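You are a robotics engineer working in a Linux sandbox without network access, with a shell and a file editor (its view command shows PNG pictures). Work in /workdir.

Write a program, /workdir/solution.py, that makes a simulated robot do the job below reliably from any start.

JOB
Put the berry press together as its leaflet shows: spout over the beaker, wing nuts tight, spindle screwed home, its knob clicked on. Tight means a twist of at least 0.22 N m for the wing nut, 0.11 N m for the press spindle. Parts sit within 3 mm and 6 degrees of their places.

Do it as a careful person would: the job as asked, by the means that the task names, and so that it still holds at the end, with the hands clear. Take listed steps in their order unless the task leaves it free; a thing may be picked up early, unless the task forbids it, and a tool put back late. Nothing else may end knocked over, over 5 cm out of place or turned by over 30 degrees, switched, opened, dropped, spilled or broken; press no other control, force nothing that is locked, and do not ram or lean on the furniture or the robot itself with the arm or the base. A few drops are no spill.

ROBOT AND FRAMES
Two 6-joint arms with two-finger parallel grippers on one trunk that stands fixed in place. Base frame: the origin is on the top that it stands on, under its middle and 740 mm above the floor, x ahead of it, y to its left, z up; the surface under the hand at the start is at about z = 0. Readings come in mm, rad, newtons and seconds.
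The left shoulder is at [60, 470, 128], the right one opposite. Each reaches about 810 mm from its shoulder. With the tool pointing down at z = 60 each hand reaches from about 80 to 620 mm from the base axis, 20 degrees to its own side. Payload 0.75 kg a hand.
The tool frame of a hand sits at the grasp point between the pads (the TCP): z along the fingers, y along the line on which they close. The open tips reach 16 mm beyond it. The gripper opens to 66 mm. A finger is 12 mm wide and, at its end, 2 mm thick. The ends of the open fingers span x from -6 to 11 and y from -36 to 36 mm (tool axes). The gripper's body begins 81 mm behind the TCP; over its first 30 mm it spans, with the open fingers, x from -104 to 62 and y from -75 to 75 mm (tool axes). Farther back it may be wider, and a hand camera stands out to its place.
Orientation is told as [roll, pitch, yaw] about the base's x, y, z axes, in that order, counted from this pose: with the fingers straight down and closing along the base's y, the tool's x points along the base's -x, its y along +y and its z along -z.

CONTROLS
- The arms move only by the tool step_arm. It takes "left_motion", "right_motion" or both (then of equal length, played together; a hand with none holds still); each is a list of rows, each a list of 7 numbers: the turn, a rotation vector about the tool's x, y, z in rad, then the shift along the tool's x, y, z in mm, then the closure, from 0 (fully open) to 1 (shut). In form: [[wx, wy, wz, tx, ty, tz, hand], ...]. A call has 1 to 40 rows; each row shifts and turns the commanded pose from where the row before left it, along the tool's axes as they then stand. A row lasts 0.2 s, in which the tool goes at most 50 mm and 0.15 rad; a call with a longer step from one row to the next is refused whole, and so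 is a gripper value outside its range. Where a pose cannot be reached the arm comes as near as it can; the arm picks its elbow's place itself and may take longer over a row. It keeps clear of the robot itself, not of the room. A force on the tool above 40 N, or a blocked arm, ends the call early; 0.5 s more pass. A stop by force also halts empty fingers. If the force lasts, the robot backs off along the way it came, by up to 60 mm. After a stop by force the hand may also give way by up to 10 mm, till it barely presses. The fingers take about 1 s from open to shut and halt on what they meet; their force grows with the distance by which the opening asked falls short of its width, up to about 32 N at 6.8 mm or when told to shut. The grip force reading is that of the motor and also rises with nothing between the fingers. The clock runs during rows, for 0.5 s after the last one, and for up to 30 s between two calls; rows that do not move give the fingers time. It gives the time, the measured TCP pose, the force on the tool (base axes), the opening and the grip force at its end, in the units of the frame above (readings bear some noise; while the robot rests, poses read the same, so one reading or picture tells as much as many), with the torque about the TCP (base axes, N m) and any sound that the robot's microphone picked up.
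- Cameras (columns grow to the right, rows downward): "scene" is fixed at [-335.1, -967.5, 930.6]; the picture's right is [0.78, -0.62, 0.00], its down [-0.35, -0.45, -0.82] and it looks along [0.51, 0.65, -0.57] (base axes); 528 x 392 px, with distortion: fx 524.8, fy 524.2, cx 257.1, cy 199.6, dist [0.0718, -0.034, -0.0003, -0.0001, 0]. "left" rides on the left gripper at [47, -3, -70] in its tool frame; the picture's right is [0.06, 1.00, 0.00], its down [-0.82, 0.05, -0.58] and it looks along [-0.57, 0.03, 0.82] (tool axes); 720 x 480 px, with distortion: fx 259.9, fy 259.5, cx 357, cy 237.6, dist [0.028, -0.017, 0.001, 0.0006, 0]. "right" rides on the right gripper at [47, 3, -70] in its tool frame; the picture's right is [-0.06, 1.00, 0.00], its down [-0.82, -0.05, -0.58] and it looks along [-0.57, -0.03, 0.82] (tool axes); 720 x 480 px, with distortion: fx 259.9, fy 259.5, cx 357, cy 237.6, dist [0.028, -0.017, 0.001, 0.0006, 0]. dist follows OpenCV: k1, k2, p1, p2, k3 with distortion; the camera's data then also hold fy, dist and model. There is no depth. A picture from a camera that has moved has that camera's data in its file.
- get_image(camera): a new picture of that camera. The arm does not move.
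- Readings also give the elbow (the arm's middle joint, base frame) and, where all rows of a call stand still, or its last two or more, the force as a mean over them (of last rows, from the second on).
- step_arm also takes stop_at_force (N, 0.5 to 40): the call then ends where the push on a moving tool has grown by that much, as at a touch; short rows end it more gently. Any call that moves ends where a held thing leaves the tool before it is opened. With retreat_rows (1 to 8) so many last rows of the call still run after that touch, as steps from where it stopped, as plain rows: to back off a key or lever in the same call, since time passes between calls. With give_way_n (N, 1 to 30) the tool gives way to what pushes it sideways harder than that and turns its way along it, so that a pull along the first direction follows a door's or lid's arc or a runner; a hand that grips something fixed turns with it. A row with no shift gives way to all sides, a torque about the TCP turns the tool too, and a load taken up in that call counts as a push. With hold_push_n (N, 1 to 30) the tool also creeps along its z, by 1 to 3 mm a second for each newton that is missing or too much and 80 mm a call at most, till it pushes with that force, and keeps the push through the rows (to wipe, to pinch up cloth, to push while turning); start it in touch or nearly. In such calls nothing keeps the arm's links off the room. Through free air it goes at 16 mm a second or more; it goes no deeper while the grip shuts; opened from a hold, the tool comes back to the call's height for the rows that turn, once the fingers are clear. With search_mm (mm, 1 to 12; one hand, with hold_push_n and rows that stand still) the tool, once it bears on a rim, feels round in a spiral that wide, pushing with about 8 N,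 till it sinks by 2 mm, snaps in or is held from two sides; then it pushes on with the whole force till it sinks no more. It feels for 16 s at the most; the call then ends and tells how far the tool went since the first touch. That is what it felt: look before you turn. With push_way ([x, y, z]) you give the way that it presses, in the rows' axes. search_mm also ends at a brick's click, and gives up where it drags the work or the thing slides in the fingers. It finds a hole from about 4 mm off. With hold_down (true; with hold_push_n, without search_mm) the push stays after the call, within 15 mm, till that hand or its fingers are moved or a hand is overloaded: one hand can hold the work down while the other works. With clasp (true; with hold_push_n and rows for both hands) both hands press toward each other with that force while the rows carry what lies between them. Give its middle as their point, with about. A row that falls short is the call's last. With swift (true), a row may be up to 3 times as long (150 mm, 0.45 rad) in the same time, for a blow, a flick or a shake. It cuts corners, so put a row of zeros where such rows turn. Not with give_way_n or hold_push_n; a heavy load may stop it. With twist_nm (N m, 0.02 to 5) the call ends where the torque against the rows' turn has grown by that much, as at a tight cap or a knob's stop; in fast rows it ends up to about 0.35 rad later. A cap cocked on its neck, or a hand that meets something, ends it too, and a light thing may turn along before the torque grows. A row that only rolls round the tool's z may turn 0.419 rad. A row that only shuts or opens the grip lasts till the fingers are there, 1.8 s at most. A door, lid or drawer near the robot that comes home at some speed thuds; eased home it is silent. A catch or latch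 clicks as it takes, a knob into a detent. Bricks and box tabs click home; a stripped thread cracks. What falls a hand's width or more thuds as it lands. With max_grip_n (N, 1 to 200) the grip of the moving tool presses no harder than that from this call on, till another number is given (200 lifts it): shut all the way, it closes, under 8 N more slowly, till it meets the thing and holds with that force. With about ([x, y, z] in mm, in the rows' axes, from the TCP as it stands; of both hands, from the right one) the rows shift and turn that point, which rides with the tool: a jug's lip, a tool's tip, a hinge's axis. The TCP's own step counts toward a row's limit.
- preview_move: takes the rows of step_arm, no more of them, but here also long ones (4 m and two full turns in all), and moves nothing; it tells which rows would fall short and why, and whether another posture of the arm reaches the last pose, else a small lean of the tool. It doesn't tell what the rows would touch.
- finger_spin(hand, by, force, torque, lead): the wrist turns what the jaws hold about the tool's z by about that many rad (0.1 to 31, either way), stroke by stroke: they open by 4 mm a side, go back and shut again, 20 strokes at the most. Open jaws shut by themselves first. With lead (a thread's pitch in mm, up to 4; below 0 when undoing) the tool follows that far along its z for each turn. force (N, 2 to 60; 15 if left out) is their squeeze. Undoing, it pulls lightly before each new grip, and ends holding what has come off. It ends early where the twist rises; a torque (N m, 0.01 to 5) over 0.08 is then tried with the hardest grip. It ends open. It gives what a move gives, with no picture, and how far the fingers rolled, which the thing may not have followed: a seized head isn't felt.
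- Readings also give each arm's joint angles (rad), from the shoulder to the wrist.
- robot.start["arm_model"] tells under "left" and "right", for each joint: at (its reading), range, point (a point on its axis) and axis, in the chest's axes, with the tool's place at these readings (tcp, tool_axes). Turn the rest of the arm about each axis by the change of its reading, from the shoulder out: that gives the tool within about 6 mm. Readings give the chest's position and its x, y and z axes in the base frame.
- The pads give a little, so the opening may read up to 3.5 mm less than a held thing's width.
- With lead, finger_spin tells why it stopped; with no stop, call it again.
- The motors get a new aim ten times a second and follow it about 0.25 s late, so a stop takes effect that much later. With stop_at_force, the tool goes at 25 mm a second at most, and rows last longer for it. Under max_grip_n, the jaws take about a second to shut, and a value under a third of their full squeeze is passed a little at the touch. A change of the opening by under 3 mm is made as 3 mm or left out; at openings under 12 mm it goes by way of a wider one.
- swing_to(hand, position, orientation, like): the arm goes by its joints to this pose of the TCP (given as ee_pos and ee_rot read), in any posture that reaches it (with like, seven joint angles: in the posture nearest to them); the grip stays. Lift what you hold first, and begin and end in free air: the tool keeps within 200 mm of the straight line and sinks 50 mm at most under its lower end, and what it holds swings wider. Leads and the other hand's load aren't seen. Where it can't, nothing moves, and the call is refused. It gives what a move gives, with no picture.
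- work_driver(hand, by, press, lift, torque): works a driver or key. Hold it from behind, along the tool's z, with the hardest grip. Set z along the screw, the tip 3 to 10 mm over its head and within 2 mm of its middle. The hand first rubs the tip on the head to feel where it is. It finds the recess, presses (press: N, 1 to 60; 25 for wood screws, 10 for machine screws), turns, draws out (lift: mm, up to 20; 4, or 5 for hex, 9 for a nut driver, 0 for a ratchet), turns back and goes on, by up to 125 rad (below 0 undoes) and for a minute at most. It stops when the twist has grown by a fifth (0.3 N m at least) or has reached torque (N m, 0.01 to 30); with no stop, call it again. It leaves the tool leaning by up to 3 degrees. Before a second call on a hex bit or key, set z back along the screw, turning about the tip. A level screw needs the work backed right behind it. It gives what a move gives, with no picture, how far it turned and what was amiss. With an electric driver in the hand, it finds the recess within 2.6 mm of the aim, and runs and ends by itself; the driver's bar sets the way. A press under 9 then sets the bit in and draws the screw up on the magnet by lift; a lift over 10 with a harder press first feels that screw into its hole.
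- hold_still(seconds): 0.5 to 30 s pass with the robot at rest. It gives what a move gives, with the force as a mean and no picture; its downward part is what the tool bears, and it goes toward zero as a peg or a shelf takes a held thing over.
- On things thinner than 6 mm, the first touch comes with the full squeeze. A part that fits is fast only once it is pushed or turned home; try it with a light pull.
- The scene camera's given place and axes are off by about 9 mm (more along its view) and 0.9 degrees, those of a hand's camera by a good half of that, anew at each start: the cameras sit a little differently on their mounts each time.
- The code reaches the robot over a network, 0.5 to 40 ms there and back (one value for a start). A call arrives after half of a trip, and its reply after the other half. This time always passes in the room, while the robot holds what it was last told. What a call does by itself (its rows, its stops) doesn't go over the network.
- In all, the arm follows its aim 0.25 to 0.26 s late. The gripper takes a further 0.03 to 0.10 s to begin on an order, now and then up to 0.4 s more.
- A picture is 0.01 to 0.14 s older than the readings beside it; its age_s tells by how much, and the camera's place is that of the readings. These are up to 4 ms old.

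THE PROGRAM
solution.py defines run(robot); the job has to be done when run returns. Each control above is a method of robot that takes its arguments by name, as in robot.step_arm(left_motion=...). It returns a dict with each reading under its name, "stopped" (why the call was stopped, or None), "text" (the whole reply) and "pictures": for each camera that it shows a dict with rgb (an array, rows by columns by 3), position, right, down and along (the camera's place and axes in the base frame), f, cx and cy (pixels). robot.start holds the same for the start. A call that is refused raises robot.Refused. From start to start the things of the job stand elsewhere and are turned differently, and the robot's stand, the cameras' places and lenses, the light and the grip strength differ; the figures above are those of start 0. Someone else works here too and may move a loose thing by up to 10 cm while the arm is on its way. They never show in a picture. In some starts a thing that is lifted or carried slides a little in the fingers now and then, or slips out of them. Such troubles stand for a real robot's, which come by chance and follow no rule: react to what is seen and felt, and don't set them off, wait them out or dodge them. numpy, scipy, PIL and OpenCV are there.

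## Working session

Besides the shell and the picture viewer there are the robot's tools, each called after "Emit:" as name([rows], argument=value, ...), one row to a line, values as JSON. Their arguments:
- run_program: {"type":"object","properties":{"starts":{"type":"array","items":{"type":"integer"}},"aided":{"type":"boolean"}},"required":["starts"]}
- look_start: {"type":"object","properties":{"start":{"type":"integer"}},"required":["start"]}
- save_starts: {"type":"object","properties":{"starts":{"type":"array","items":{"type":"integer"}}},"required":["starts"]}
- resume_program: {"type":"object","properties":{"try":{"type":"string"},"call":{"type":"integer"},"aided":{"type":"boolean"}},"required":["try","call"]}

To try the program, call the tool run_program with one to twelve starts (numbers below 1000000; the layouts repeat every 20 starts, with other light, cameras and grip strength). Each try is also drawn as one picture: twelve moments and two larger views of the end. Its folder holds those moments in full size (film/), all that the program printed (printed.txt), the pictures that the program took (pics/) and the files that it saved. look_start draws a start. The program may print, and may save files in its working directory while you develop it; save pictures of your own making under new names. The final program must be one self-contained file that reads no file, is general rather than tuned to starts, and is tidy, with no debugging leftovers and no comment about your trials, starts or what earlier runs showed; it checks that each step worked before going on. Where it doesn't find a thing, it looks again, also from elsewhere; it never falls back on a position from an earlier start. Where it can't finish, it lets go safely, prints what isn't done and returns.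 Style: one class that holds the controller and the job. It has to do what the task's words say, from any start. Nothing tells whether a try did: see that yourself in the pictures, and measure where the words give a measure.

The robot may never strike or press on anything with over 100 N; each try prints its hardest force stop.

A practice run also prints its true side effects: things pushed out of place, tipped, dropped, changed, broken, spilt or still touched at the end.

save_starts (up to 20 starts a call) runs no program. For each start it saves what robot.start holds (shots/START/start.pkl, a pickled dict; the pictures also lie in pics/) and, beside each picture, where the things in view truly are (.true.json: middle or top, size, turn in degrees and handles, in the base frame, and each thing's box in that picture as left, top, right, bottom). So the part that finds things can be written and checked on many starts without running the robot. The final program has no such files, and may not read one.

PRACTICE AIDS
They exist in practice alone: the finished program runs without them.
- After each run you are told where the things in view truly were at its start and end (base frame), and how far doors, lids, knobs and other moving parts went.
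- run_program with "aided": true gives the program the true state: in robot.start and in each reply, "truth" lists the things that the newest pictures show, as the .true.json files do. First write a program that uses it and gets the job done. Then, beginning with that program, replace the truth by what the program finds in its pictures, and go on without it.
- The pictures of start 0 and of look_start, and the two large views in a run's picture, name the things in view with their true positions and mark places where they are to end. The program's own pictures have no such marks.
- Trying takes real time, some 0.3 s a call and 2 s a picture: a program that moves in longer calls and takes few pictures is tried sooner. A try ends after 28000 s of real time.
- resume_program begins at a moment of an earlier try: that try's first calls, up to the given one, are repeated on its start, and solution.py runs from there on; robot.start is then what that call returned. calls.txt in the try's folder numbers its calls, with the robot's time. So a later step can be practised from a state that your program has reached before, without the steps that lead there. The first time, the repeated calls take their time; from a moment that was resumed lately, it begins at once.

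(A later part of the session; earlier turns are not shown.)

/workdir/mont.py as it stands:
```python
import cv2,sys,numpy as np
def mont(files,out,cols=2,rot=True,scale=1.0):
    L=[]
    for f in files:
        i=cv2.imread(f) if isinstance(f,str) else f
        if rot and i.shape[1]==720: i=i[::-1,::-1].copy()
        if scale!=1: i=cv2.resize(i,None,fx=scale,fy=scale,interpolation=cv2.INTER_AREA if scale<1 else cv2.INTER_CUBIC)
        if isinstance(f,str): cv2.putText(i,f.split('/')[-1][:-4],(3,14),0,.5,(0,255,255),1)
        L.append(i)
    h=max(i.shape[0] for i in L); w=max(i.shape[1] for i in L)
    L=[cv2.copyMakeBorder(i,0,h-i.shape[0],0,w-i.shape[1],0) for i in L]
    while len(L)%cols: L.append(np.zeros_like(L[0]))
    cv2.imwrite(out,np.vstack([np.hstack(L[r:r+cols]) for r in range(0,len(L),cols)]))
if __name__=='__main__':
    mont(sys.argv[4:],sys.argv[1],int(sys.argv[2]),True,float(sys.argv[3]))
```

View /workdir/runs/022_start6/film.png

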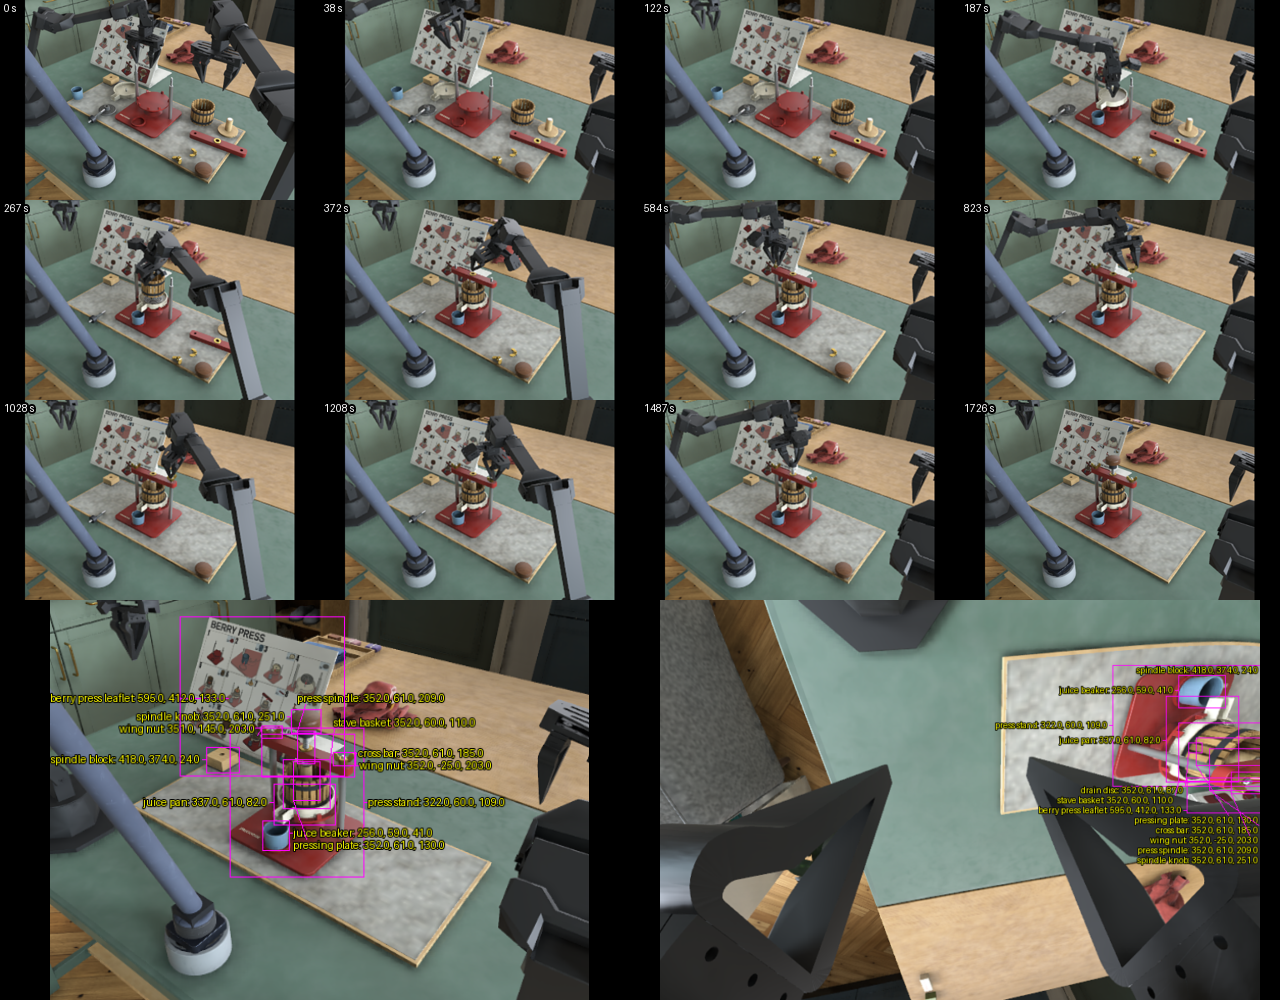

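```bash
cd /workdir && cat > lg.sh <<'E'
#!/bin/sh
# lg.sh run from to : log lines between states
grep -v "^find" runs/$1/log.txt | awk "/== state $2 /{f=1} /== state $3 /{f=0} f" | sed 's/offset<//; s/height_on_stand<//; s/other nut/nut2/; s/ [0-9.]*s$//; s/; the commanded pose is now the measured one//; s/  */ /g; s/\[ /[/g' | cut -c1-${4:-170}
E
sh lg.sh 022_start6 8 X | sed -n '4,200p' | awk 'NR<22 || NR>36'; grep -h "^real\|== state" runs/022_start*/log.txt | awk '{printf "%s ", $NF} /^real/{print ""}'; sed -n '210,217p' runs/022_start6/replies.txt | cut -c1-110
```

```text
!! The spindle needs another try: the spindle is not where it was
plan left cost 1.52 w 28.5 pick lean 45 place lean 45 halfway False
490 t1369 l take spindle sc 0.60/137 w44.8 at [189.7 217.3 15.3] tilt 89.8 err [2.7 -1.7 0.3] tilt 90
492 t1372 l take spindle sc 0.60/160 w44.8 at [189.6 217.4 15.5] tilt 89.8 err [2.6 -1.6 0.5] tilt 90
498 t1380 l take spindle sc 0.58/152 w28.4 at [189.2 218.8 56.5] tilt 91.0 err [2.2 -2.2 0.5] tilt 91 slid 1.2mm 2.0deg
500 t1389 l put spindle sc 0.51/151 w28.4 off [-0.9 0.6 42.2] tilt 0.4 yaw 75 | st 0.58/89 err [-0.2 1.1 3.3] tilt 1 slid 1.3mm 2.8deg
502 t1392 l put spindle sc 0.52/152 w28.4 off [-0.6 0.3 31.1] tilt 1.3 yaw 74 | st 0.61/85 err [-0.2 1. 2.1] tilt 2 slid 1.2mm 4.2deg
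504 t1395 l enters spindle sc 0.51/147 w28.4 off [0.3 0.2 13.5] tilt 0.6 yaw 74 | st 0.64/84 err [0.7 0.6 2.6] tilt 1 slid 1.2mm 4.6deg
506 t1398 l put spindle sc 0.53/147 w28.4 off [0.1 -0.2 -0.5] tilt 0.4 yaw 75 | st 0.64/82 err [0.6 0.7 2.6] tilt 0 slid 1.3mm 4.2deg
509 t1402 l confirm_seat spindle sc 0.62/126 w38.3 off [-0.3 0.5 -0.8] tilt 0.3 yaw 76 | st 0.58/149 err [0.5 0.9 2.2] tilt 0
510 t1402 l confirm_seat spindle sc 0.63/126 w38.3 off [-0.3 0.5 -0.2] tilt 0.0 yaw 76 | st 0.60/149 err [0.3 1. 2.7] tilt 0
513 t1411 l screw_spindle spindle sc 0.58/129 w44.3 off [0. -0.4 -0.9] tilt 0.4 yaw 76 | st 0.55/237 err [0.2 0.4 1.8] tilt 0
 twist 0.12 False -57->62 w 29.4 tz -0.06 err [1. 2.2 8.9]
519 t1430 l screw_spindle spindle sc 0.55/158 w44.3 off [0.2 -0.5 -1.4] tilt 0.3 yaw 76 | st 0.54/269 err [0.4 0.2 2.2] tilt 0
 twist 0.12 False -58->62 w 29.4 tz -0.08 err [0.3 0.1 -0.8]
525 t1446 l screw_spindle spindle sc 0.55/157 w44.3 off [0.2 -0.2 -2.2] tilt 0.2 yaw 76 | st 0.54/282 err [0.3 0.2 2.4] tilt 0
 twist 0.12 False -58->63 w 29.2 tz -0.05 err [0.1 -0.1 -1.8]
531 t1462 l screw_spindle spindle sc 0.52/160 w44.3 off [0.1 -0.1 -3.3] tilt 0.2 yaw 76 | st 0.54/272 err [0.3 0.3 2.3] tilt 0
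 twist 0.12 False -57->62 w 29.4 tz -0.04 err [0.6 0.9 1. ]
537 t1478 l screw_spindle spindle sc 0.54/152 w44.3 off [0.1 -0.1 -4.2] tilt 0.3 yaw 76 | st 0.55/283 err [0.2 0.2 2.3] tilt 0
 twist 0.12 False -57->63 w 29.4 tz -0.03 err [0.7 1. -1.5]
585 t1606 l screw_spindle spindle sc 0.54/140 w44.0 off [-0. 0.2 -12.2] tilt 0.4 yaw 76 | st 0.54/232 err [0.2 0.4 0.9] tilt 0
 # 588 ['stopped in row 10 (left hand): the torque grew by the amount asked']
 twist 0.17 True -23->-13 w 28.1 tz 0.04 err [-1.5 1.2 11.1]
591 t1617 l screw_spindle spindle sc 0.53/144 w44.0 off [0.1 0.1 -12.4] tilt 0.4 yaw 76 | st 0.52/225 err [0.4 0.5 0.6] tilt 0
== state 9 knob call 592 real 2664
plan right cost 0.96 w 55.6 pick lean 35 place lean 35 halfway False
596 t1634 r take knob sc 0.58/116 w65.9 at [206.4 -261.4 19. ] tilt 0.6 err [1.4 -2.4 -2. ] tilt 0
598 t1636 r take knob sc 0.61/132 w65.9 at [205.3 -261.2 19.4] tilt 0.4 err [0.3 -2.2 -1.6] tilt 0
604 t1644 r take knob sc 0.50/132 w54.0 at [206.4 -259. 63.8] tilt 2.2 err [1.4 -2. -0.2] tilt 1 slid 0.5mm 3.1deg
606 t1651 r put knob sc 0.45/132 w54.0 off [3.4 1.2 43.2] tilt 1.0 yaw 136 | st 0.58/27 err [0.5 0.3 1.2] tilt 4 slid 0.4mm 4.1deg
608 t1654 r put knob sc 0.49/135 w54.0 off [1.4 0.2 31.6] tilt 5.2 yaw 133 | st 0.63/28 err [1.3 -0.2 0.6] tilt 5 slid 1.0mm 1.2deg
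610 t1656 r put knob sc 0.50/135 w54.0 off [1.7 -0.1 30.3] tilt 1.4 yaw 134 | st 0.65/26 err [0.9 -0.1 0.4] tilt 1 slid 1.0mm 0.9deg
612 t1658 r put knob sc 0.45/136 w54.0 off [0.9 0.4 18. ] tilt 0.1 yaw 137 | st 0.67/21 err [0.8 0.5 -0.4] tilt 0 slid 1.0mm 2.7deg
614 t1660 r put knob sc 0.45/136 w54.0 off [-1. 0.1 19.4] tilt 0.3 yaw 135 | st 0.66/25 err [1.1 0.1 -0.8] tilt 0 slid 1.1mm 2.4deg
616 t1662 r put knob sc 0.48/134 w54.0 off [2.1 -1.4 26. ] tilt 0.4 yaw 133 | st 0.67/27 err [1.3 0.6 -0.2] tilt 0 slid 1.0mm 0.7deg
618 t1664 r enters knob sc 0.46/132 w54.0 off [1.9 -0.8 20.2] tilt 3.2 yaw 137 | st 0.65/21 err [0.4 0.1 1.1] tilt 1 slid 0.6mm 4.6deg
621 t1673 r enters knob sc 0.46/132 w54.0 off [-1.1 0.2 11.5] tilt 1.3 yaw 135 | st 0.63/26 err [0.4 1. 0.7] tilt 4 slid 0.4mm 4.1deg
624 t1681 r enters knob sc 0.46/132 w54.0 off [-0.2 1. 8.1] tilt 0.2 yaw 135 | st 0.64/23 err [0.3 0.7 0.3] tilt 4 slid 0.5mm 4.4deg
626 t1683 r put knob sc 0.45/132 w54.0 off [0.1 0.4 6.7] tilt 1.2 yaw 134 | st 0.63/26 err [1. 0.8 0.7] tilt 4 slid 0.4mm 4.1deg
628 t1685 r put knob sc 0.46/132 w54.0 off [-0.4 0.4 0.5] tilt 0.8 yaw 135 | st 0.65/22 err [0.4 0.8 0.5] tilt 4 slid 0.5mm 4.2deg
631 t1689 r confirm_seat knob sc 0.48/108 w65.9 off [-1.8 1.3 -1.3] tilt 1.1 yaw 135 | st 0.60/28 err [-0.1 0.9 -0.2] tilt 0
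632 t1689 r confirm_seat knob sc 0.45/107 w65.9 off [-1.7 1.4 -0.8] tilt 0.0 yaw 135 | st 0.58/28 err [-0.2 1.1 0.3] tilt 0
636 t1703 l click_knob knob sc 0.61/143 w65.9 off [-2.1 0.9 0.2] tilt 0.4 yaw 135 | st 0.70/135 err [-0.6 0.6 1.4] tilt 0
 # 642 ['heard: snap']
real 2828
350 424 487 632 713 772 1327 2133 2961 3421 3541 
355 440 566 625 702 776 884 1796 1907 
341 412 465 522 589 650 712 1364 2280 2804 2946 
353 418 469 524 581 634 702 1390 2188 2664 2828 
210 step_arm {'left_motion': 6} 444.6 [351.5, 149.0, 225.1] [0.027, 0.005, -0.538] F [6.1, -6.4, 2.5] T [0.13,
211 step_arm {'left_motion': 2, 'max_grip_n': 15} 446.4 [350.9, 150.0, 225.5] [0.028, 0.007, -0.538] F [1.7, -
212 step_arm {'left_motion': 40, 'twist_nm': 0.1} 455.0 [351.7, 151.2, 227.3] [-0.03, 0.009, 3.094] F [3.3, -3
213 step_arm {'left_motion': 2, 'max_grip_n': 200} 457.1 [351.4, 151.6, 227.5] [-0.031, 0.006, 3.095] F [-1.7,
214 step_arm {'left_motion': 40} 465.7 [351.2, 151.5, 228.0] [0.009, -0.028, 0.899] F [-1.5, 0.8, -1.6] T [-0.
215 step_arm {'left_motion': 3} 466.8 [351.8, 150.7, 228.1] [0.003, -0.026, 0.953] F [1.9, -1.2, -0.1] T [-0.0
216 get_image {'camera': 'left'} None None None F None T None w None None 
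217 step_arm {'left_motion': 4} 469.0 [351.7, 147.9, 225.3] [0.01, -0.033, 0.89] F [-4.0, 4.7, -1.9] T [0.0, -
```

```bash
cd /workdir && sh lg.sh 022_start2 6 X | grep -v "twist 0.1 False\|tighten_nut" | head -50; grep "^find" runs/022_start2/log.txt | tail -9; sh lg.sh 022_start2 1 2 | head -8
```

```text
== state 6 nut call 226 real 884
plan right cost 1.36 w 39.4 pick lean 39 place lean 50 halfway False
229 t468 r take nut sc 0.63/94 w55.6 at [277.4 -243.4 18.3] tilt 91.0 err [5.4 -1.4 1.3] tilt 90
231 t470 r take nut sc 0.63/118 w55.6 at [278.1 -243.7 18. ] tilt 90.9 err [6.1 -1.7 1. ] tilt 90
237 t478 r take nut sc 0.64/120 w38.8 at [281.1 -242.5 58.5] tilt 93.0 err [6.1 -1.5 0.5] tilt 89 slid 2.2mm 2.7deg
239 t487 r put nut sc 0.70/121 w38.8 off [2.5 4.1 20.6] tilt 2.9 yaw -179 | st 0.44/36 err [0.6 1.2 1.8] tilt 4 slid 1.3mm 1.6deg
241 t489 r put nut sc 0.70/119 w38.8 off [3.5 1.5 10.1] tilt 0.6 yaw 180 | st 0.63/62 err [0.7 1.2 1.3] tilt 3 slid 1.2mm 1.7deg
243 t491 r put nut sc 0.68/119 w38.8 off [3.9 1.7 11.1] tilt 0.8 yaw -180 | st 0.62/61 err [0.9 1.6 1.3] tilt 4 slid 1.2mm 2.1deg
245 t493 r put nut sc 0.68/121 w38.8 off [-0.4 1.4 10.8] tilt 0.4 yaw -179 | st 0.64/62 err [0.9 2. 1.9] tilt 3 slid 1.3mm 2.3deg
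247 t494 r put nut sc 0.67/119 w38.8 off [-0.9 1. 12.7] tilt 0.8 yaw -180 | st 0.62/64 err [1.3 1.8 1.9] tilt 3 slid 1.1mm 2.2deg
249 t496 r put nut sc 0.69/119 w38.8 off [2.5 1.8 17. ] tilt 1.0 yaw 180 | st 0.62/55 err [0.6 1.5 2.2] tilt 4 slid 1.4mm 2.5deg
251 t499 r enters nut sc 0.69/89 w38.8 off [2.1 3.2 9.9] tilt 10.9 yaw 178 | st 0.66/58 err [1.2 2.9 1.9] tilt 7 slid 2.6mm 14.0deg
254 t509 r enters nut sc 0.68/92 w38.2 off [-0.4 2.2 3.1] tilt 5.1 yaw 180 | st 0.56/27 err [1. 2.8 2.2] tilt 3 slid 4.0mm 16.8deg
256 t511 r put nut sc 0.66/87 w38.2 off [-0.2 1.8 3. ] tilt 0.4 yaw -177 | st 0.50/30 err [1.1 1.4 2.2] tilt 4 slid 4.5mm 17.4deg
258 t514 r put nut sc 0.70/86 w38.0 off [0.1 1.1 2.3] tilt 0.6 yaw -179 | st 0.46/36 err [0.6 1.7 2.5] tilt 1 slid 5.7mm 19.0deg
260 t516 r put nut sc 0.73/86 w38.0 off [-2.6 2. 18.3] tilt 1.5 yaw -178 | st 0.50/30 err [1.4 1.4 2.4] tilt 2 slid 5.9mm 18.2deg
262 t518 r put nut sc 0.70/84 w38.0 off [-3.6 4.3 11. ] tilt 0.6 yaw -179 | st 0.46/36 err [0.7 2. 3. ] tilt 2 slid 5.7mm 18.7deg
264 t519 r put nut sc 0.73/84 w38.0 off [0.3 1.1 16. ] tilt 1.0 yaw -179 | st 0.50/33 err [1.4 0.9 2.2] tilt 2 slid 5.9mm 18.9deg
266 t521 r put nut sc 0.72/84 w38.0 off [-1.3 2.3 18.2] tilt 1.3 yaw -179 | st 0.43/30 err [0.8 1.1 3.3] tilt 2 slid 6.0mm 19.2deg
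268 t522 r put nut sc 0.73/84 w38.0 off [-0.1 2.5 15.9] tilt 1.0 yaw -179 | st 0.45/35 err [1. 1.4 3.1] tilt 2 slid 6.0mm 19.5deg
270 t524 r put nut sc 0.72/86 w38.0 off [0.3 3.7 17.9] tilt 1.5 yaw -179 | st 0.47/30 err [1.3 1.6 3. ] tilt 3 slid 5.6mm 19.6deg
272 t526 r enters nut sc 0.71/86 w38.0 off [0.2 3.8 10.6] tilt 1.9 yaw -180 | st 0.48/33 err [1.4 1.5 2.7] tilt 2 slid 5.6mm 19.6deg
!! The nut needs another try: the nut has slipped in the fingers
 # 275 ['heard: thud']
plan right cost 1.55 w 39.4 pick lean 40 place lean 50 halfway False
284 t572 r take nut2 sc 0.64/95 w55.7 at [279.4 -321.8 18.3] tilt 91.5 err [5.4 -0.8 1.3] tilt 90
286 t574 r take nut2 sc 0.63/118 w55.7 at [279.9 -322.2 18.2] tilt 91.3 err [5.9 -1.2 1.2] tilt 90
292 t582 r take nut2 sc 0.63/118 w38.6 at [282.1 -319.5 57.6] tilt 92.4 err [6.1 -1.5 0.6] tilt 89 slid 2.5mm 3.1deg
294 t591 r put nut2 sc 0.68/117 w38.6 off [1.4 4.4 19.7] tilt 1.9 yaw -180 | st 0.57/33 err [0.6 1.2 1.7] tilt 4 slid 2.8mm 2.2deg
296 t593 r put nut2 sc 0.67/117 w38.6 off [5. 1.5 9.8] tilt 1.3 yaw -180 | st 0.58/70 err [1.1 1.5 1. ] tilt 4 slid 3.0mm 2.3deg
298 t595 r put nut2 sc 0.68/118 w38.6 off [2.4 1.2 11.1] tilt 0.8 yaw 180 | st 0.62/73 err [1.6 1.2 1.3] tilt 4 slid 2.9mm 2.3deg
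300 t596 r put nut2 sc 0.67/118 w38.6 off [0.6 -0. 11.3] tilt 0.4 yaw -179 | st 0.58/73 err [0.9 1.1 1.4] tilt 3 slid 2.8mm 3.1deg
302 t598 r enters nut2 sc 0.65/117 w38.5 off [0.5 0.3 1.8] tilt 6.6 yaw -176 | st 0.61/57 err [1.2 1.4 0.8] tilt 6 slid 3.1mm 9.5deg
304 t601 r put nut2 sc 0.69/109 w38.6 off [0.2 -0.2 0.4] tilt 3.6 yaw 180 | st 0.57/72 err [1.7 1.4 0.5] tilt 1 slid 2.8mm 12.5deg
307 t605 r confirm_seat nut2 sc 0.66/91 w49.6 off [-0.2 -0.8 0.5] tilt 4.4 yaw 179 | st 0.65/113 err [1.5 1.1 0.6] tilt 1
308 t605 r confirm_seat nut2 sc 0.66/91 w49.6 off [0.1 0.5 0.3] tilt 0.0 yaw 177 | st 0.67/113 err [1.6 1.6 0.4] tilt 1
 # 399 ['stopped in row 11 (right hand): the torque grew by the amount asked']
 twist 0.1 True -102->-43 w 23.0 tz 0.03 err [-0.4 1.6 0.2]
 twist 0.31 False -43->-12 w 22.9 tz 0.01 err [-1.4 -0.9 9.2]
 # 406 ['stopped in row 11 (right hand): the torque grew by the amount asked']
 twist 0.1 True -96->-43 w 25.0 tz -0.03 err [0.9 1.6 3.1]
 # 407 ['stopped in row 36 (right hand): the torque grew by the amount asked']
 twist 0.31 True -43->-20 w 26.0 tz -0.25 err [-0.4 -0.2 4.2]
 # 420 ['stopped in row 13 (right hand): the torque grew by the amount asked']
 twist 0.1 True -77->-22 w 24.6 tz -0.12 err [0.4 2.9 1.7]
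!! The nut needs another try: the right arm was stopped: it fell short of its aim
 # 429 ['stopped in row 12 (right hand): the torque grew by the amount asked']
 twist 0.1 True -58->-5 w 22.9 tz -0.00 err [3.1 -0.3 3.2]
 twist 0.31 False -5->26 w 23.5 tz -0.03 err [7.6 -0.5 7.1]
 # 436 ['stopped in row 14 (right hand): the torque grew by the amount asked']
find spindle 0.50 49s (array([326.6, 323.8,  18.8]), 70)
find pan 0.66 16s (array([379.3, 115.7,  19.7]), 0)
find nut 0.63 4s (array([ 93.6, -10.1,   9.6]), 89)
find nut 0.67 0s (array([96.3, -7. ,  6.5]), 100)
find nut 0.66 0s (array([95.3, -3. ,  5.3]), 89)
find nut 0.59 0s (array([96.3, -1.5,  2.8]), 96)
find nut 0.60 0s (array([96.2, -0.6,  1.7]), 95)
find nut 0.57 0s (array([96.5, -0.8,  1. ]), 95)
find nut 0.60 0s (array([95.8, -1.7,  1.3]), 89)
== state 1 pan call 71 real 440
plan left cost 0.09 w 7.8 pick lean 6 place lean 6 halfway False
74 t178 l take pan sc 0.05/501 w23.4 at [382.9 170.9 24.6] tilt 5.1 err [6.9 52.9 4.6] tilt 0
!! The pan needs another try: the pan is not where it was
plan left cost 0.16 w 7.8 pick lean 5 place lean 6 halfway False
86 t230 l take pan sc 0.64/558 w23.6 at [382.1 118.3 20.3] tilt 0.4 err [6.1 0.3 0.3] tilt 0
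88 t232 l take pan sc 0.60/598 w23.6 at [381.3 117.8 20.1] tilt 0.3 err [5.3 -0.2 0.1] tilt 0
92 t238 l take pan sc 0.57/562 w7.1 at [380.9 118.5 58.9] tilt 0.4 err [5.9 -0.5 0.9] tilt 0 slid 1.4mm 0.1deg
```

```bash
cd /workdir && sh lg.sh 022_start1 2 3 | tail -16; sh lg.sh 022_start1 5 6 | awk 'NR<22 || /!!|plan|#/' ; sh lg.sh 022_start1 6 8 | grep -B4 -A1 '!!'
```

```text
123 t239 l confirm_seat disc sc 0.63/659 w32.0 off [3.2 -2.3 -0.5] tilt 0.2 yaw 105 | st 0.56/221 err [1. 0.1 0.8] tilt 0
124 t239 l confirm_seat disc sc 0.62/660 w32.0 off [3.2 -2.4 -0.6] tilt 0.0 yaw 104 | st 0.56/218 err [1. 0.2 1. ] tilt 0
!! The disc needs another try: the disc does not sit in its place
plan right cost 0.02 w 22 pick lean 5 place lean 5 halfway False
129 t260 r take disc sc 0.64/677 w38.1 at [356.9 -19.8 86.2] tilt 0.0 err [0.9 -4.8 -0.8] tilt 0
131 t262 r take disc sc 0.61/676 w38.1 at [356.3 -19.4 86.2] tilt 0.2 err [0.3 -4.4 -0.8] tilt 0
137 t271 r take disc sc 0.59/551 w20.7 at [356.2 -19.6 126.8] tilt 0.1 err [1.2 -4.6 -0.2] tilt 0 slid 0.2mm 1.4deg
139 t274 r put disc sc 0.58/553 w20.7 off [-0.4 1.9 29.7] tilt 0.2 yaw 104 | st 0.54/143 err [0.3 -0.6 1.2] tilt 0 slid 0.2mm 2.1deg
141 t276 r put disc sc 0.59/550 w20.7 off [-2.7 0.1 20.3] tilt 0.5 yaw 106 | st 0.51/126 err [0.5 0.1 1.6] tilt 0 slid 0.2mm 1.9deg
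143 t277 r put disc sc 0.57/550 w20.7 off [-0.3 1.1 20. ] tilt 0.4 yaw 105 | st 0.62/133 err [0.6 -0.4 0.9] tilt 0 slid 0.2mm 1.9deg
145 t279 r put disc sc 0.57/550 w20.7 off [0.8 0.9 21.7] tilt 0.3 yaw 105 | st 0.63/138 err [-0.2 0.4 0.6] tilt 0 slid 0.2mm 1.6deg
147 t281 r put disc sc 0.58/550 w20.7 off [-0.1 0.2 20.8] tilt 0.1 yaw 105 | st 0.64/134 err [-0.1 -0.4 0.7] tilt 0 slid 0.2mm 1.9deg
149 t283 r enters disc sc 0.60/550 w20.7 off [0.6 -0.5 7.9] tilt 0.2 yaw 106 | st 0.55/126 err [-0.4 -0. 0.6] tilt 0 slid 0.2mm 1.3deg
151 t285 r put disc sc 0.56/551 w20.7 off [0.2 0.1 -0. ] tilt 0.6 yaw 105 | st 0.58/102 err [0.2 -0.3 0.8] tilt 0 slid 0.2mm 1.8deg
154 t289 r confirm_seat disc sc 0.65/662 w31.6 off [-0.1 -0.2 -0.2] tilt 0.3 yaw 105 | st 0.61/171 err [-0.2 0.2 0.7] tilt 0
155 t289 r confirm_seat disc sc 0.66/668 w31.6 off [-0.1 -0.2 -0.3] tilt 0.0 yaw 106 | st 0.63/171 err [-0.2 0.2 0.7] tilt 0
== state 5 bar call 204 real 772
plan right cost 0.27 w 29.6 pick lean 16 place lean 15 halfway False
207 t390 r take bar sc 0.76/224 w45.6 at [319.4 -253.6 17.9] tilt 1.0 err [0.4 -3.6 -2.1] tilt 0
209 t393 r take bar sc 0.69/237 w45.6 at [319.8 -253.6 17.7] tilt 0.6 err [0.8 -3.6 -2.3] tilt 0
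 # 212 ['stopped in row 7 (right hand): the held thing left the tool']
!! The bar needs another try: the right arm was stopped: stopped in row 7 (right hand): the held thing left the tool
plan right cost 0.33 w 29.6 pick lean 15 place lean 15 halfway False
225 t434 r take bar sc 0.79/250 w45.9 at [319.1 -256.3 18.2] tilt 0.4 err [1.1 -5.3 -1.8] tilt 0
227 t436 r take bar sc 0.77/264 w45.9 at [319.5 -256. 18.7] tilt 0.3 err [1.5 -5. -1.3] tilt 0
231 t442 r take bar sc 0.69/276 w29.9 at [321.3 -257.1 57.1] tilt 1.1 err [1.3 -6.1 -1.9] tilt 0 slid 1.4mm 0.5deg
234 t455 r put bar sc 0.63/278 w29.9 off [2.4 4.7 52. ] tilt 2.4 yaw -1 | st 0.63/140 err [-0.1 0.3 2.5] tilt 1 slid 1.1mm 1.4deg
236 t457 r put bar sc 0.62/278 w29.9 off [-0.2 2.7 38.7] tilt 0.3 yaw -0 | st 0.63/151 err [-0.6 0.7 2.2] tilt 1 slid 1.2mm 0.8deg
238 t459 r put bar sc 0.62/280 w29.9 off [-0.4 1.4 39.1] tilt 1.1 yaw -0 | st 0.64/150 err [-0.8 0.2 2.6] tilt 1 slid 1.1mm 1.9deg
240 t461 r put bar sc 0.62/278 w29.9 off [-1.1 -0. 44. ] tilt 0.6 yaw -0 | st 0.61/145 err [-0.4 -0. 2.5] tilt 1 slid 1.1mm 1.1deg
242 t464 r put bar sc 0.62/278 w29.9 off [-0.1 0. 36.6] tilt 0.4 yaw -0 | st 0.64/154 err [-0.4 -0.1 2.1] tilt 1 slid 1.1mm 1.3deg
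244 t466 r enters bar sc 0.62/278 w29.9 off [0.4 -0.3 28.8] tilt 0.2 yaw 0 | st 0.61/159 err [0.1 -0.3 2.3] tilt 1 slid 1.1mm 1.3deg
246 t469 r put bar sc 0.61/268 w29.9 off [0.4 -0.2 2.3] tilt 0.3 yaw -0 | st 0.60/178 err [0. -0.2 1.8] tilt 1 slid 1.2mm 1.0deg
248 t472 r put bar sc 0.62/267 w29.9 off [0. 0.1 2. ] tilt 0.2 yaw -0 | st 0.62/175 err [-0.4 0.1 2.5] tilt 1 slid 1.1mm 1.2deg
250 t475 r put bar sc 0.63/276 w29.9 off [-0. -0.4 42.3] tilt 0.1 yaw -0 | st 0.61/142 err [-0.3 0.6 1.8] tilt 1 slid 1.3mm 1.0deg
252 t477 r put bar sc 0.63/278 w29.9 off [0.2 -0.3 40.6] tilt 0.1 yaw -0 | st 0.63/145 err [-0.2 -0.3 2.1] tilt 1 slid 1.3mm 1.0deg
254 t479 r enters bar sc 0.62/278 w29.9 off [-0.2 0.9 24.6] tilt 0.3 yaw 0 | st 0.64/155 err [-0.6 -0.1 2.1] tilt 1 slid 1.2mm 1.3deg
!! The bar needs another try: the bar does not go onto its seat
!! The bar needs another try: the bar does not go onto its seat
plan right cost 0.37 w 29.6 pick lean 15 place lean 15 halfway False
479 t1006 l tighten_nut nut2 sc 0.51/141 w50.0 off [0.7 -0.5 -2.7] tilt 0.5 yaw -52 | st 0.56/132 err [1. 1. 1.7] tilt 0
 twist 0.1 False -92->134 w 23.1 tz -0.02 err [-0. 3.6 4.7]
486 t1033 l tighten_nut nut2 sc 0.48/119 w50.0 off [0.7 -0.6 -2.8] tilt 0.3 yaw -46 | st 0.56/132 err [1. 0.9 2.6] tilt 0
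 twist 0.1 False -98->134 w 23.8 tz 0.01 err [2.3 3.8 -7.7]
!! The nut needs another try: the left arm was stopped: it fell short of its aim
497 t1070 l tighten_nut nut2 sc 0.54/116 w50.0 off [0.9 -0.6 -3.2] tilt 0.3 yaw -51 | st 0.60/121 err [1.3 0.9 2.2] tilt 0
```

```bash
cd /workdir && sh lg.sh 022_start3 6 9 | grep -B14 -A4 '!!' | cut -c1-150; python3 mont.py v/m.jpg 2 1 runs/022_start2/o0249.jpg runs/022_start2/o0272.jpg runs/022_start6/o0196.jpg runs/022_start6/o0616.jpg
```

```text
 twist 0.1 True -131->-81 w 23.8 tz -0.08 err [-0.8 1.6 -6. ]
 # 492 ['stopped in row 14 (right hand): the torque grew by the amount asked']
 twist 0.31 True -81->-77 w 25.7 tz -0.16 err [-1.3 1.1 -4.4]
495 t1381 r tighten_nut nut2 sc 0.55/117 w49.7 off [-0.1 1.4 -3.7] tilt 0.4 yaw -81 | st 0.56/218 err [0. 1.8 3.8] tilt 0
 # 498 ['stopped in row 10 (right hand): the torque grew by the amount asked']
 twist 0.1 True -129->-80 w 23.5 tz -0.01 err [-2.1 0.7 -3. ]
 # 499 ['stopped in row 13 (right hand): the torque grew by the amount asked']
 twist 0.31 True -80->-76 w 23.5 tz -0.03 err [-1.4 1.9 -1.2]
502 t1396 r tighten_nut nut2 sc 0.53/118 w50.5 off [-0.2 1.4 -3.3] tilt 0.4 yaw -82 | st 0.57/220 err [-0. 1.8 4.3] tilt 0
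 # 505 ['stopped in row 10 (right hand): the torque grew by the amount asked']
 twist 0.1 True -129->-75 w 24.6 tz -0.01 err [-1.8 1.6 -3.1]
 # 506 ['stopped in row 7 (right hand): the torque grew by the amount asked']
 twist 0.31 True -75->-75 w 24.6 tz -0.04 err [-2.5 2.3 -2.6]
509 t1411 r tighten_nut nut2 sc 0.54/115 w49.7 off [-0.2 1.3 -4.1] tilt 0.3 yaw -82 | st 0.56/233 err [-0.1 1.7 3.4] tilt 0
!! The nut needs another try: the wing nut does not tighten
513 t1420 r tighten_nut nut2 sc 0.57/94 w49.7 off [-0. 1.3 -2.9] tilt 0.4 yaw -81 | st 0.58/270 err [0.1 1.7 4.6] tilt 0
 twist 0.1 False -129->134 w 23.2 tz -0.00 err [1.8 -3.5 7.3]
520 t1445 r tighten_nut nut2 sc 0.53/136 w50.2 off [0.6 1.4 -3.8] tilt 0.3 yaw 98 | st 0.61/316 err [0.7 1.7 3.7] tilt 0
 # 523 ['stopped in row 11 (right hand): the torque grew by the amount asked']
--
== state 8 spindle call 556 real 2280
plan left cost 1.36 w 28.5 pick lean 23 place lean 60 halfway False
560 t1537 l take spindle sc 0.49/123 w44.0 at [306.7 331.6 21.8] tilt 80.9 err [4.7 -1.4 0.8] tilt 80
562 t1540 l take spindle sc 0.47/158 w44.0 at [306.5 331.2 22.7] tilt 79.8 err [4.5 -1.8 1.7] tilt 80
567 t1547 l take spindle sc 0.50/174 w28.6 at [307.7 331.2 63.7] tilt 79.5 err [4.7 -1.8 0.7] tilt 80 slid 0.4mm 3.3deg
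569 t1556 l put spindle sc 0.63/175 w28.6 off [0.4 -2.1 45.2] tilt 2.5 yaw 136 | st 0.27/19 err [-0. 0.8 0.7] tilt 1 slid 2.0mm 2.9deg
571 t1558 l put spindle sc 0.58/175 w28.6 off [-1.2 -0.3 33.3] tilt 1.5 yaw 131 | st 0.21/18 err [-2.1 -0.5 2. ] tilt 1 slid 2.6mm 6.7deg
573 t1560 l put spindle sc 0.54/178 w28.6 off [0.5 1.2 25.9] tilt 0.3 yaw 134 | st 0.18/29 err [-2. -0.3 1.6] tilt 2 slid 2.1mm 7.8deg
575 t1561 l put spindle sc 0.54/179 w28.6 off [0.8 1.4 25.3] tilt 0.4 yaw 133 | st 0.27/35 err [-1.6 1. 1.1] tilt 1 slid 1.3mm 9.1deg
577 t1563 l put spindle sc 0.54/177 w28.6 off [-0.5 -0.5 22.3] tilt 0.1 yaw 132 | st 0.28/51 err [-1.2 0.4 1.1] tilt 1 slid 1.9mm 11.9deg
579 t1566 l enters spindle sc 0.51/163 w28.6 off [-0.4 -0.5 14.8] tilt 0.4 yaw 134 | st 0.34/47 err [-1. -0.5 0.6] tilt 1 slid 1.8mm 13.3deg
581 t1568 l put spindle sc 0.52/137 w28.9 off [-1.3 -4.4 -1.6] tilt 1.6 yaw 136 | st 0.41/56 err [-1. -2.5 1.2] tilt 0 slid 3.0mm 12.2deg
584 t1572 l confirm_seat spindle sc 0.58/122 w38.9 off [-1.4 -6.1 -0.6] tilt 2.0 yaw 139 | st 0.41/47 err [-1.1 -3.7 1.9] tilt 0
585 t1572 l confirm_seat spindle sc 0.55/122 w38.9 off [-1. -4.8 -0.1] tilt 0.0 yaw 140 | st 0.41/48 err [-0.9 -3.9 2.2] tilt 0
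!! The spindle needs another try: the spindle does not sit in its place
plan left cost 0.23 w 28.5 pick lean 15 place lean 15 halfway False
589 t1585 l take spindle sc 0.52/101 w44.8 at [308.9 23.3 220.1] tilt 2.0 err [4.9 -1.7 0.1] tilt 0
591 t1588 l take spindle sc 0.47/128 w44.8 at [308.6 24. 220.4] tilt 2.6 err [4.6 -1. 0.4] tilt 0
596 t1595 l take spindle sc 0.49/152 w28.1 at [310.2 23. 261.7] tilt 1.7 err [5.2 -1. 0.7] tilt 1 slid 4.0mm 1.7deg
```

View /workdir/v/m.jpg

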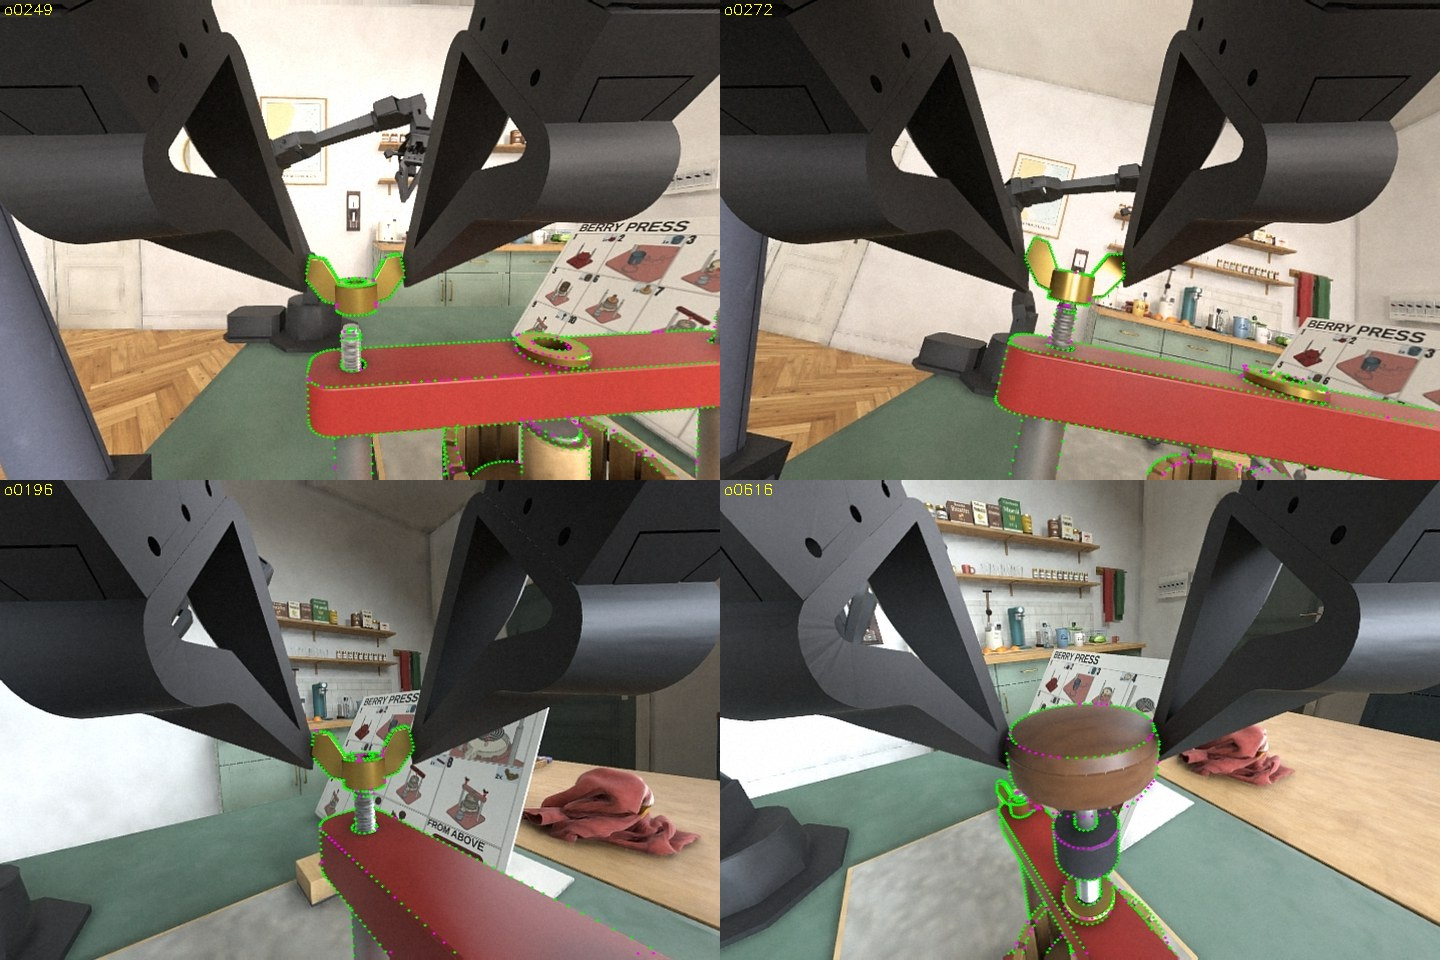

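```bash
cd /workdir && ls && wc -l src/*.py
```

```text
__pycache__
base0.py
boot.pkl
boot.py
cal
cams4.pkl
cams46.pkl
dev.py
dev0.py
devh.py
ed0.py
exp1.py
exp10.py
exp11.py
exp2.py
exp3.py
exp4.py
exp5.py
exp6.py
exp7.py
exp8.py
exp9.py
fitgeo.py
fric.py
fric2.py
fric3.py
geo.pkl
kin0.py
lay.py
lg.sh
lib.py
lib_find.py
meas.py
mkdev.sh
mklib.sh
mont.py
pics
runs
sfm.pkl
sfm.py
shapes_fit.py
sheet.py
shots
solution.py
src
start0
t1.py
t10.py
t11.py
t12.py
t13.py
t14.py
t15.py
t16.py
t17.py
t18.py
t19.py
t2.py
t20.py
t21.py
t22.py
t23.py
t24.py
t25.py
t26.py
t27.py
t28.py
t29.py
t3.py
t30.py
t31.py
t32.py
t4.py
t5.py
t6.py
t7.py
t8.py
t9.py
truth.py
v
   82 src/a_geom.py
  166 src/b_solids.py
  151 src/c_shapes.py
   76 src/d_arm.py
  209 src/e_vision.py
  134 src/f_control.py
  217 src/g_plan.py
  124 src/h_see.py
  208 src/i_find.py
  342 src/j_job.py
 1709 total
```

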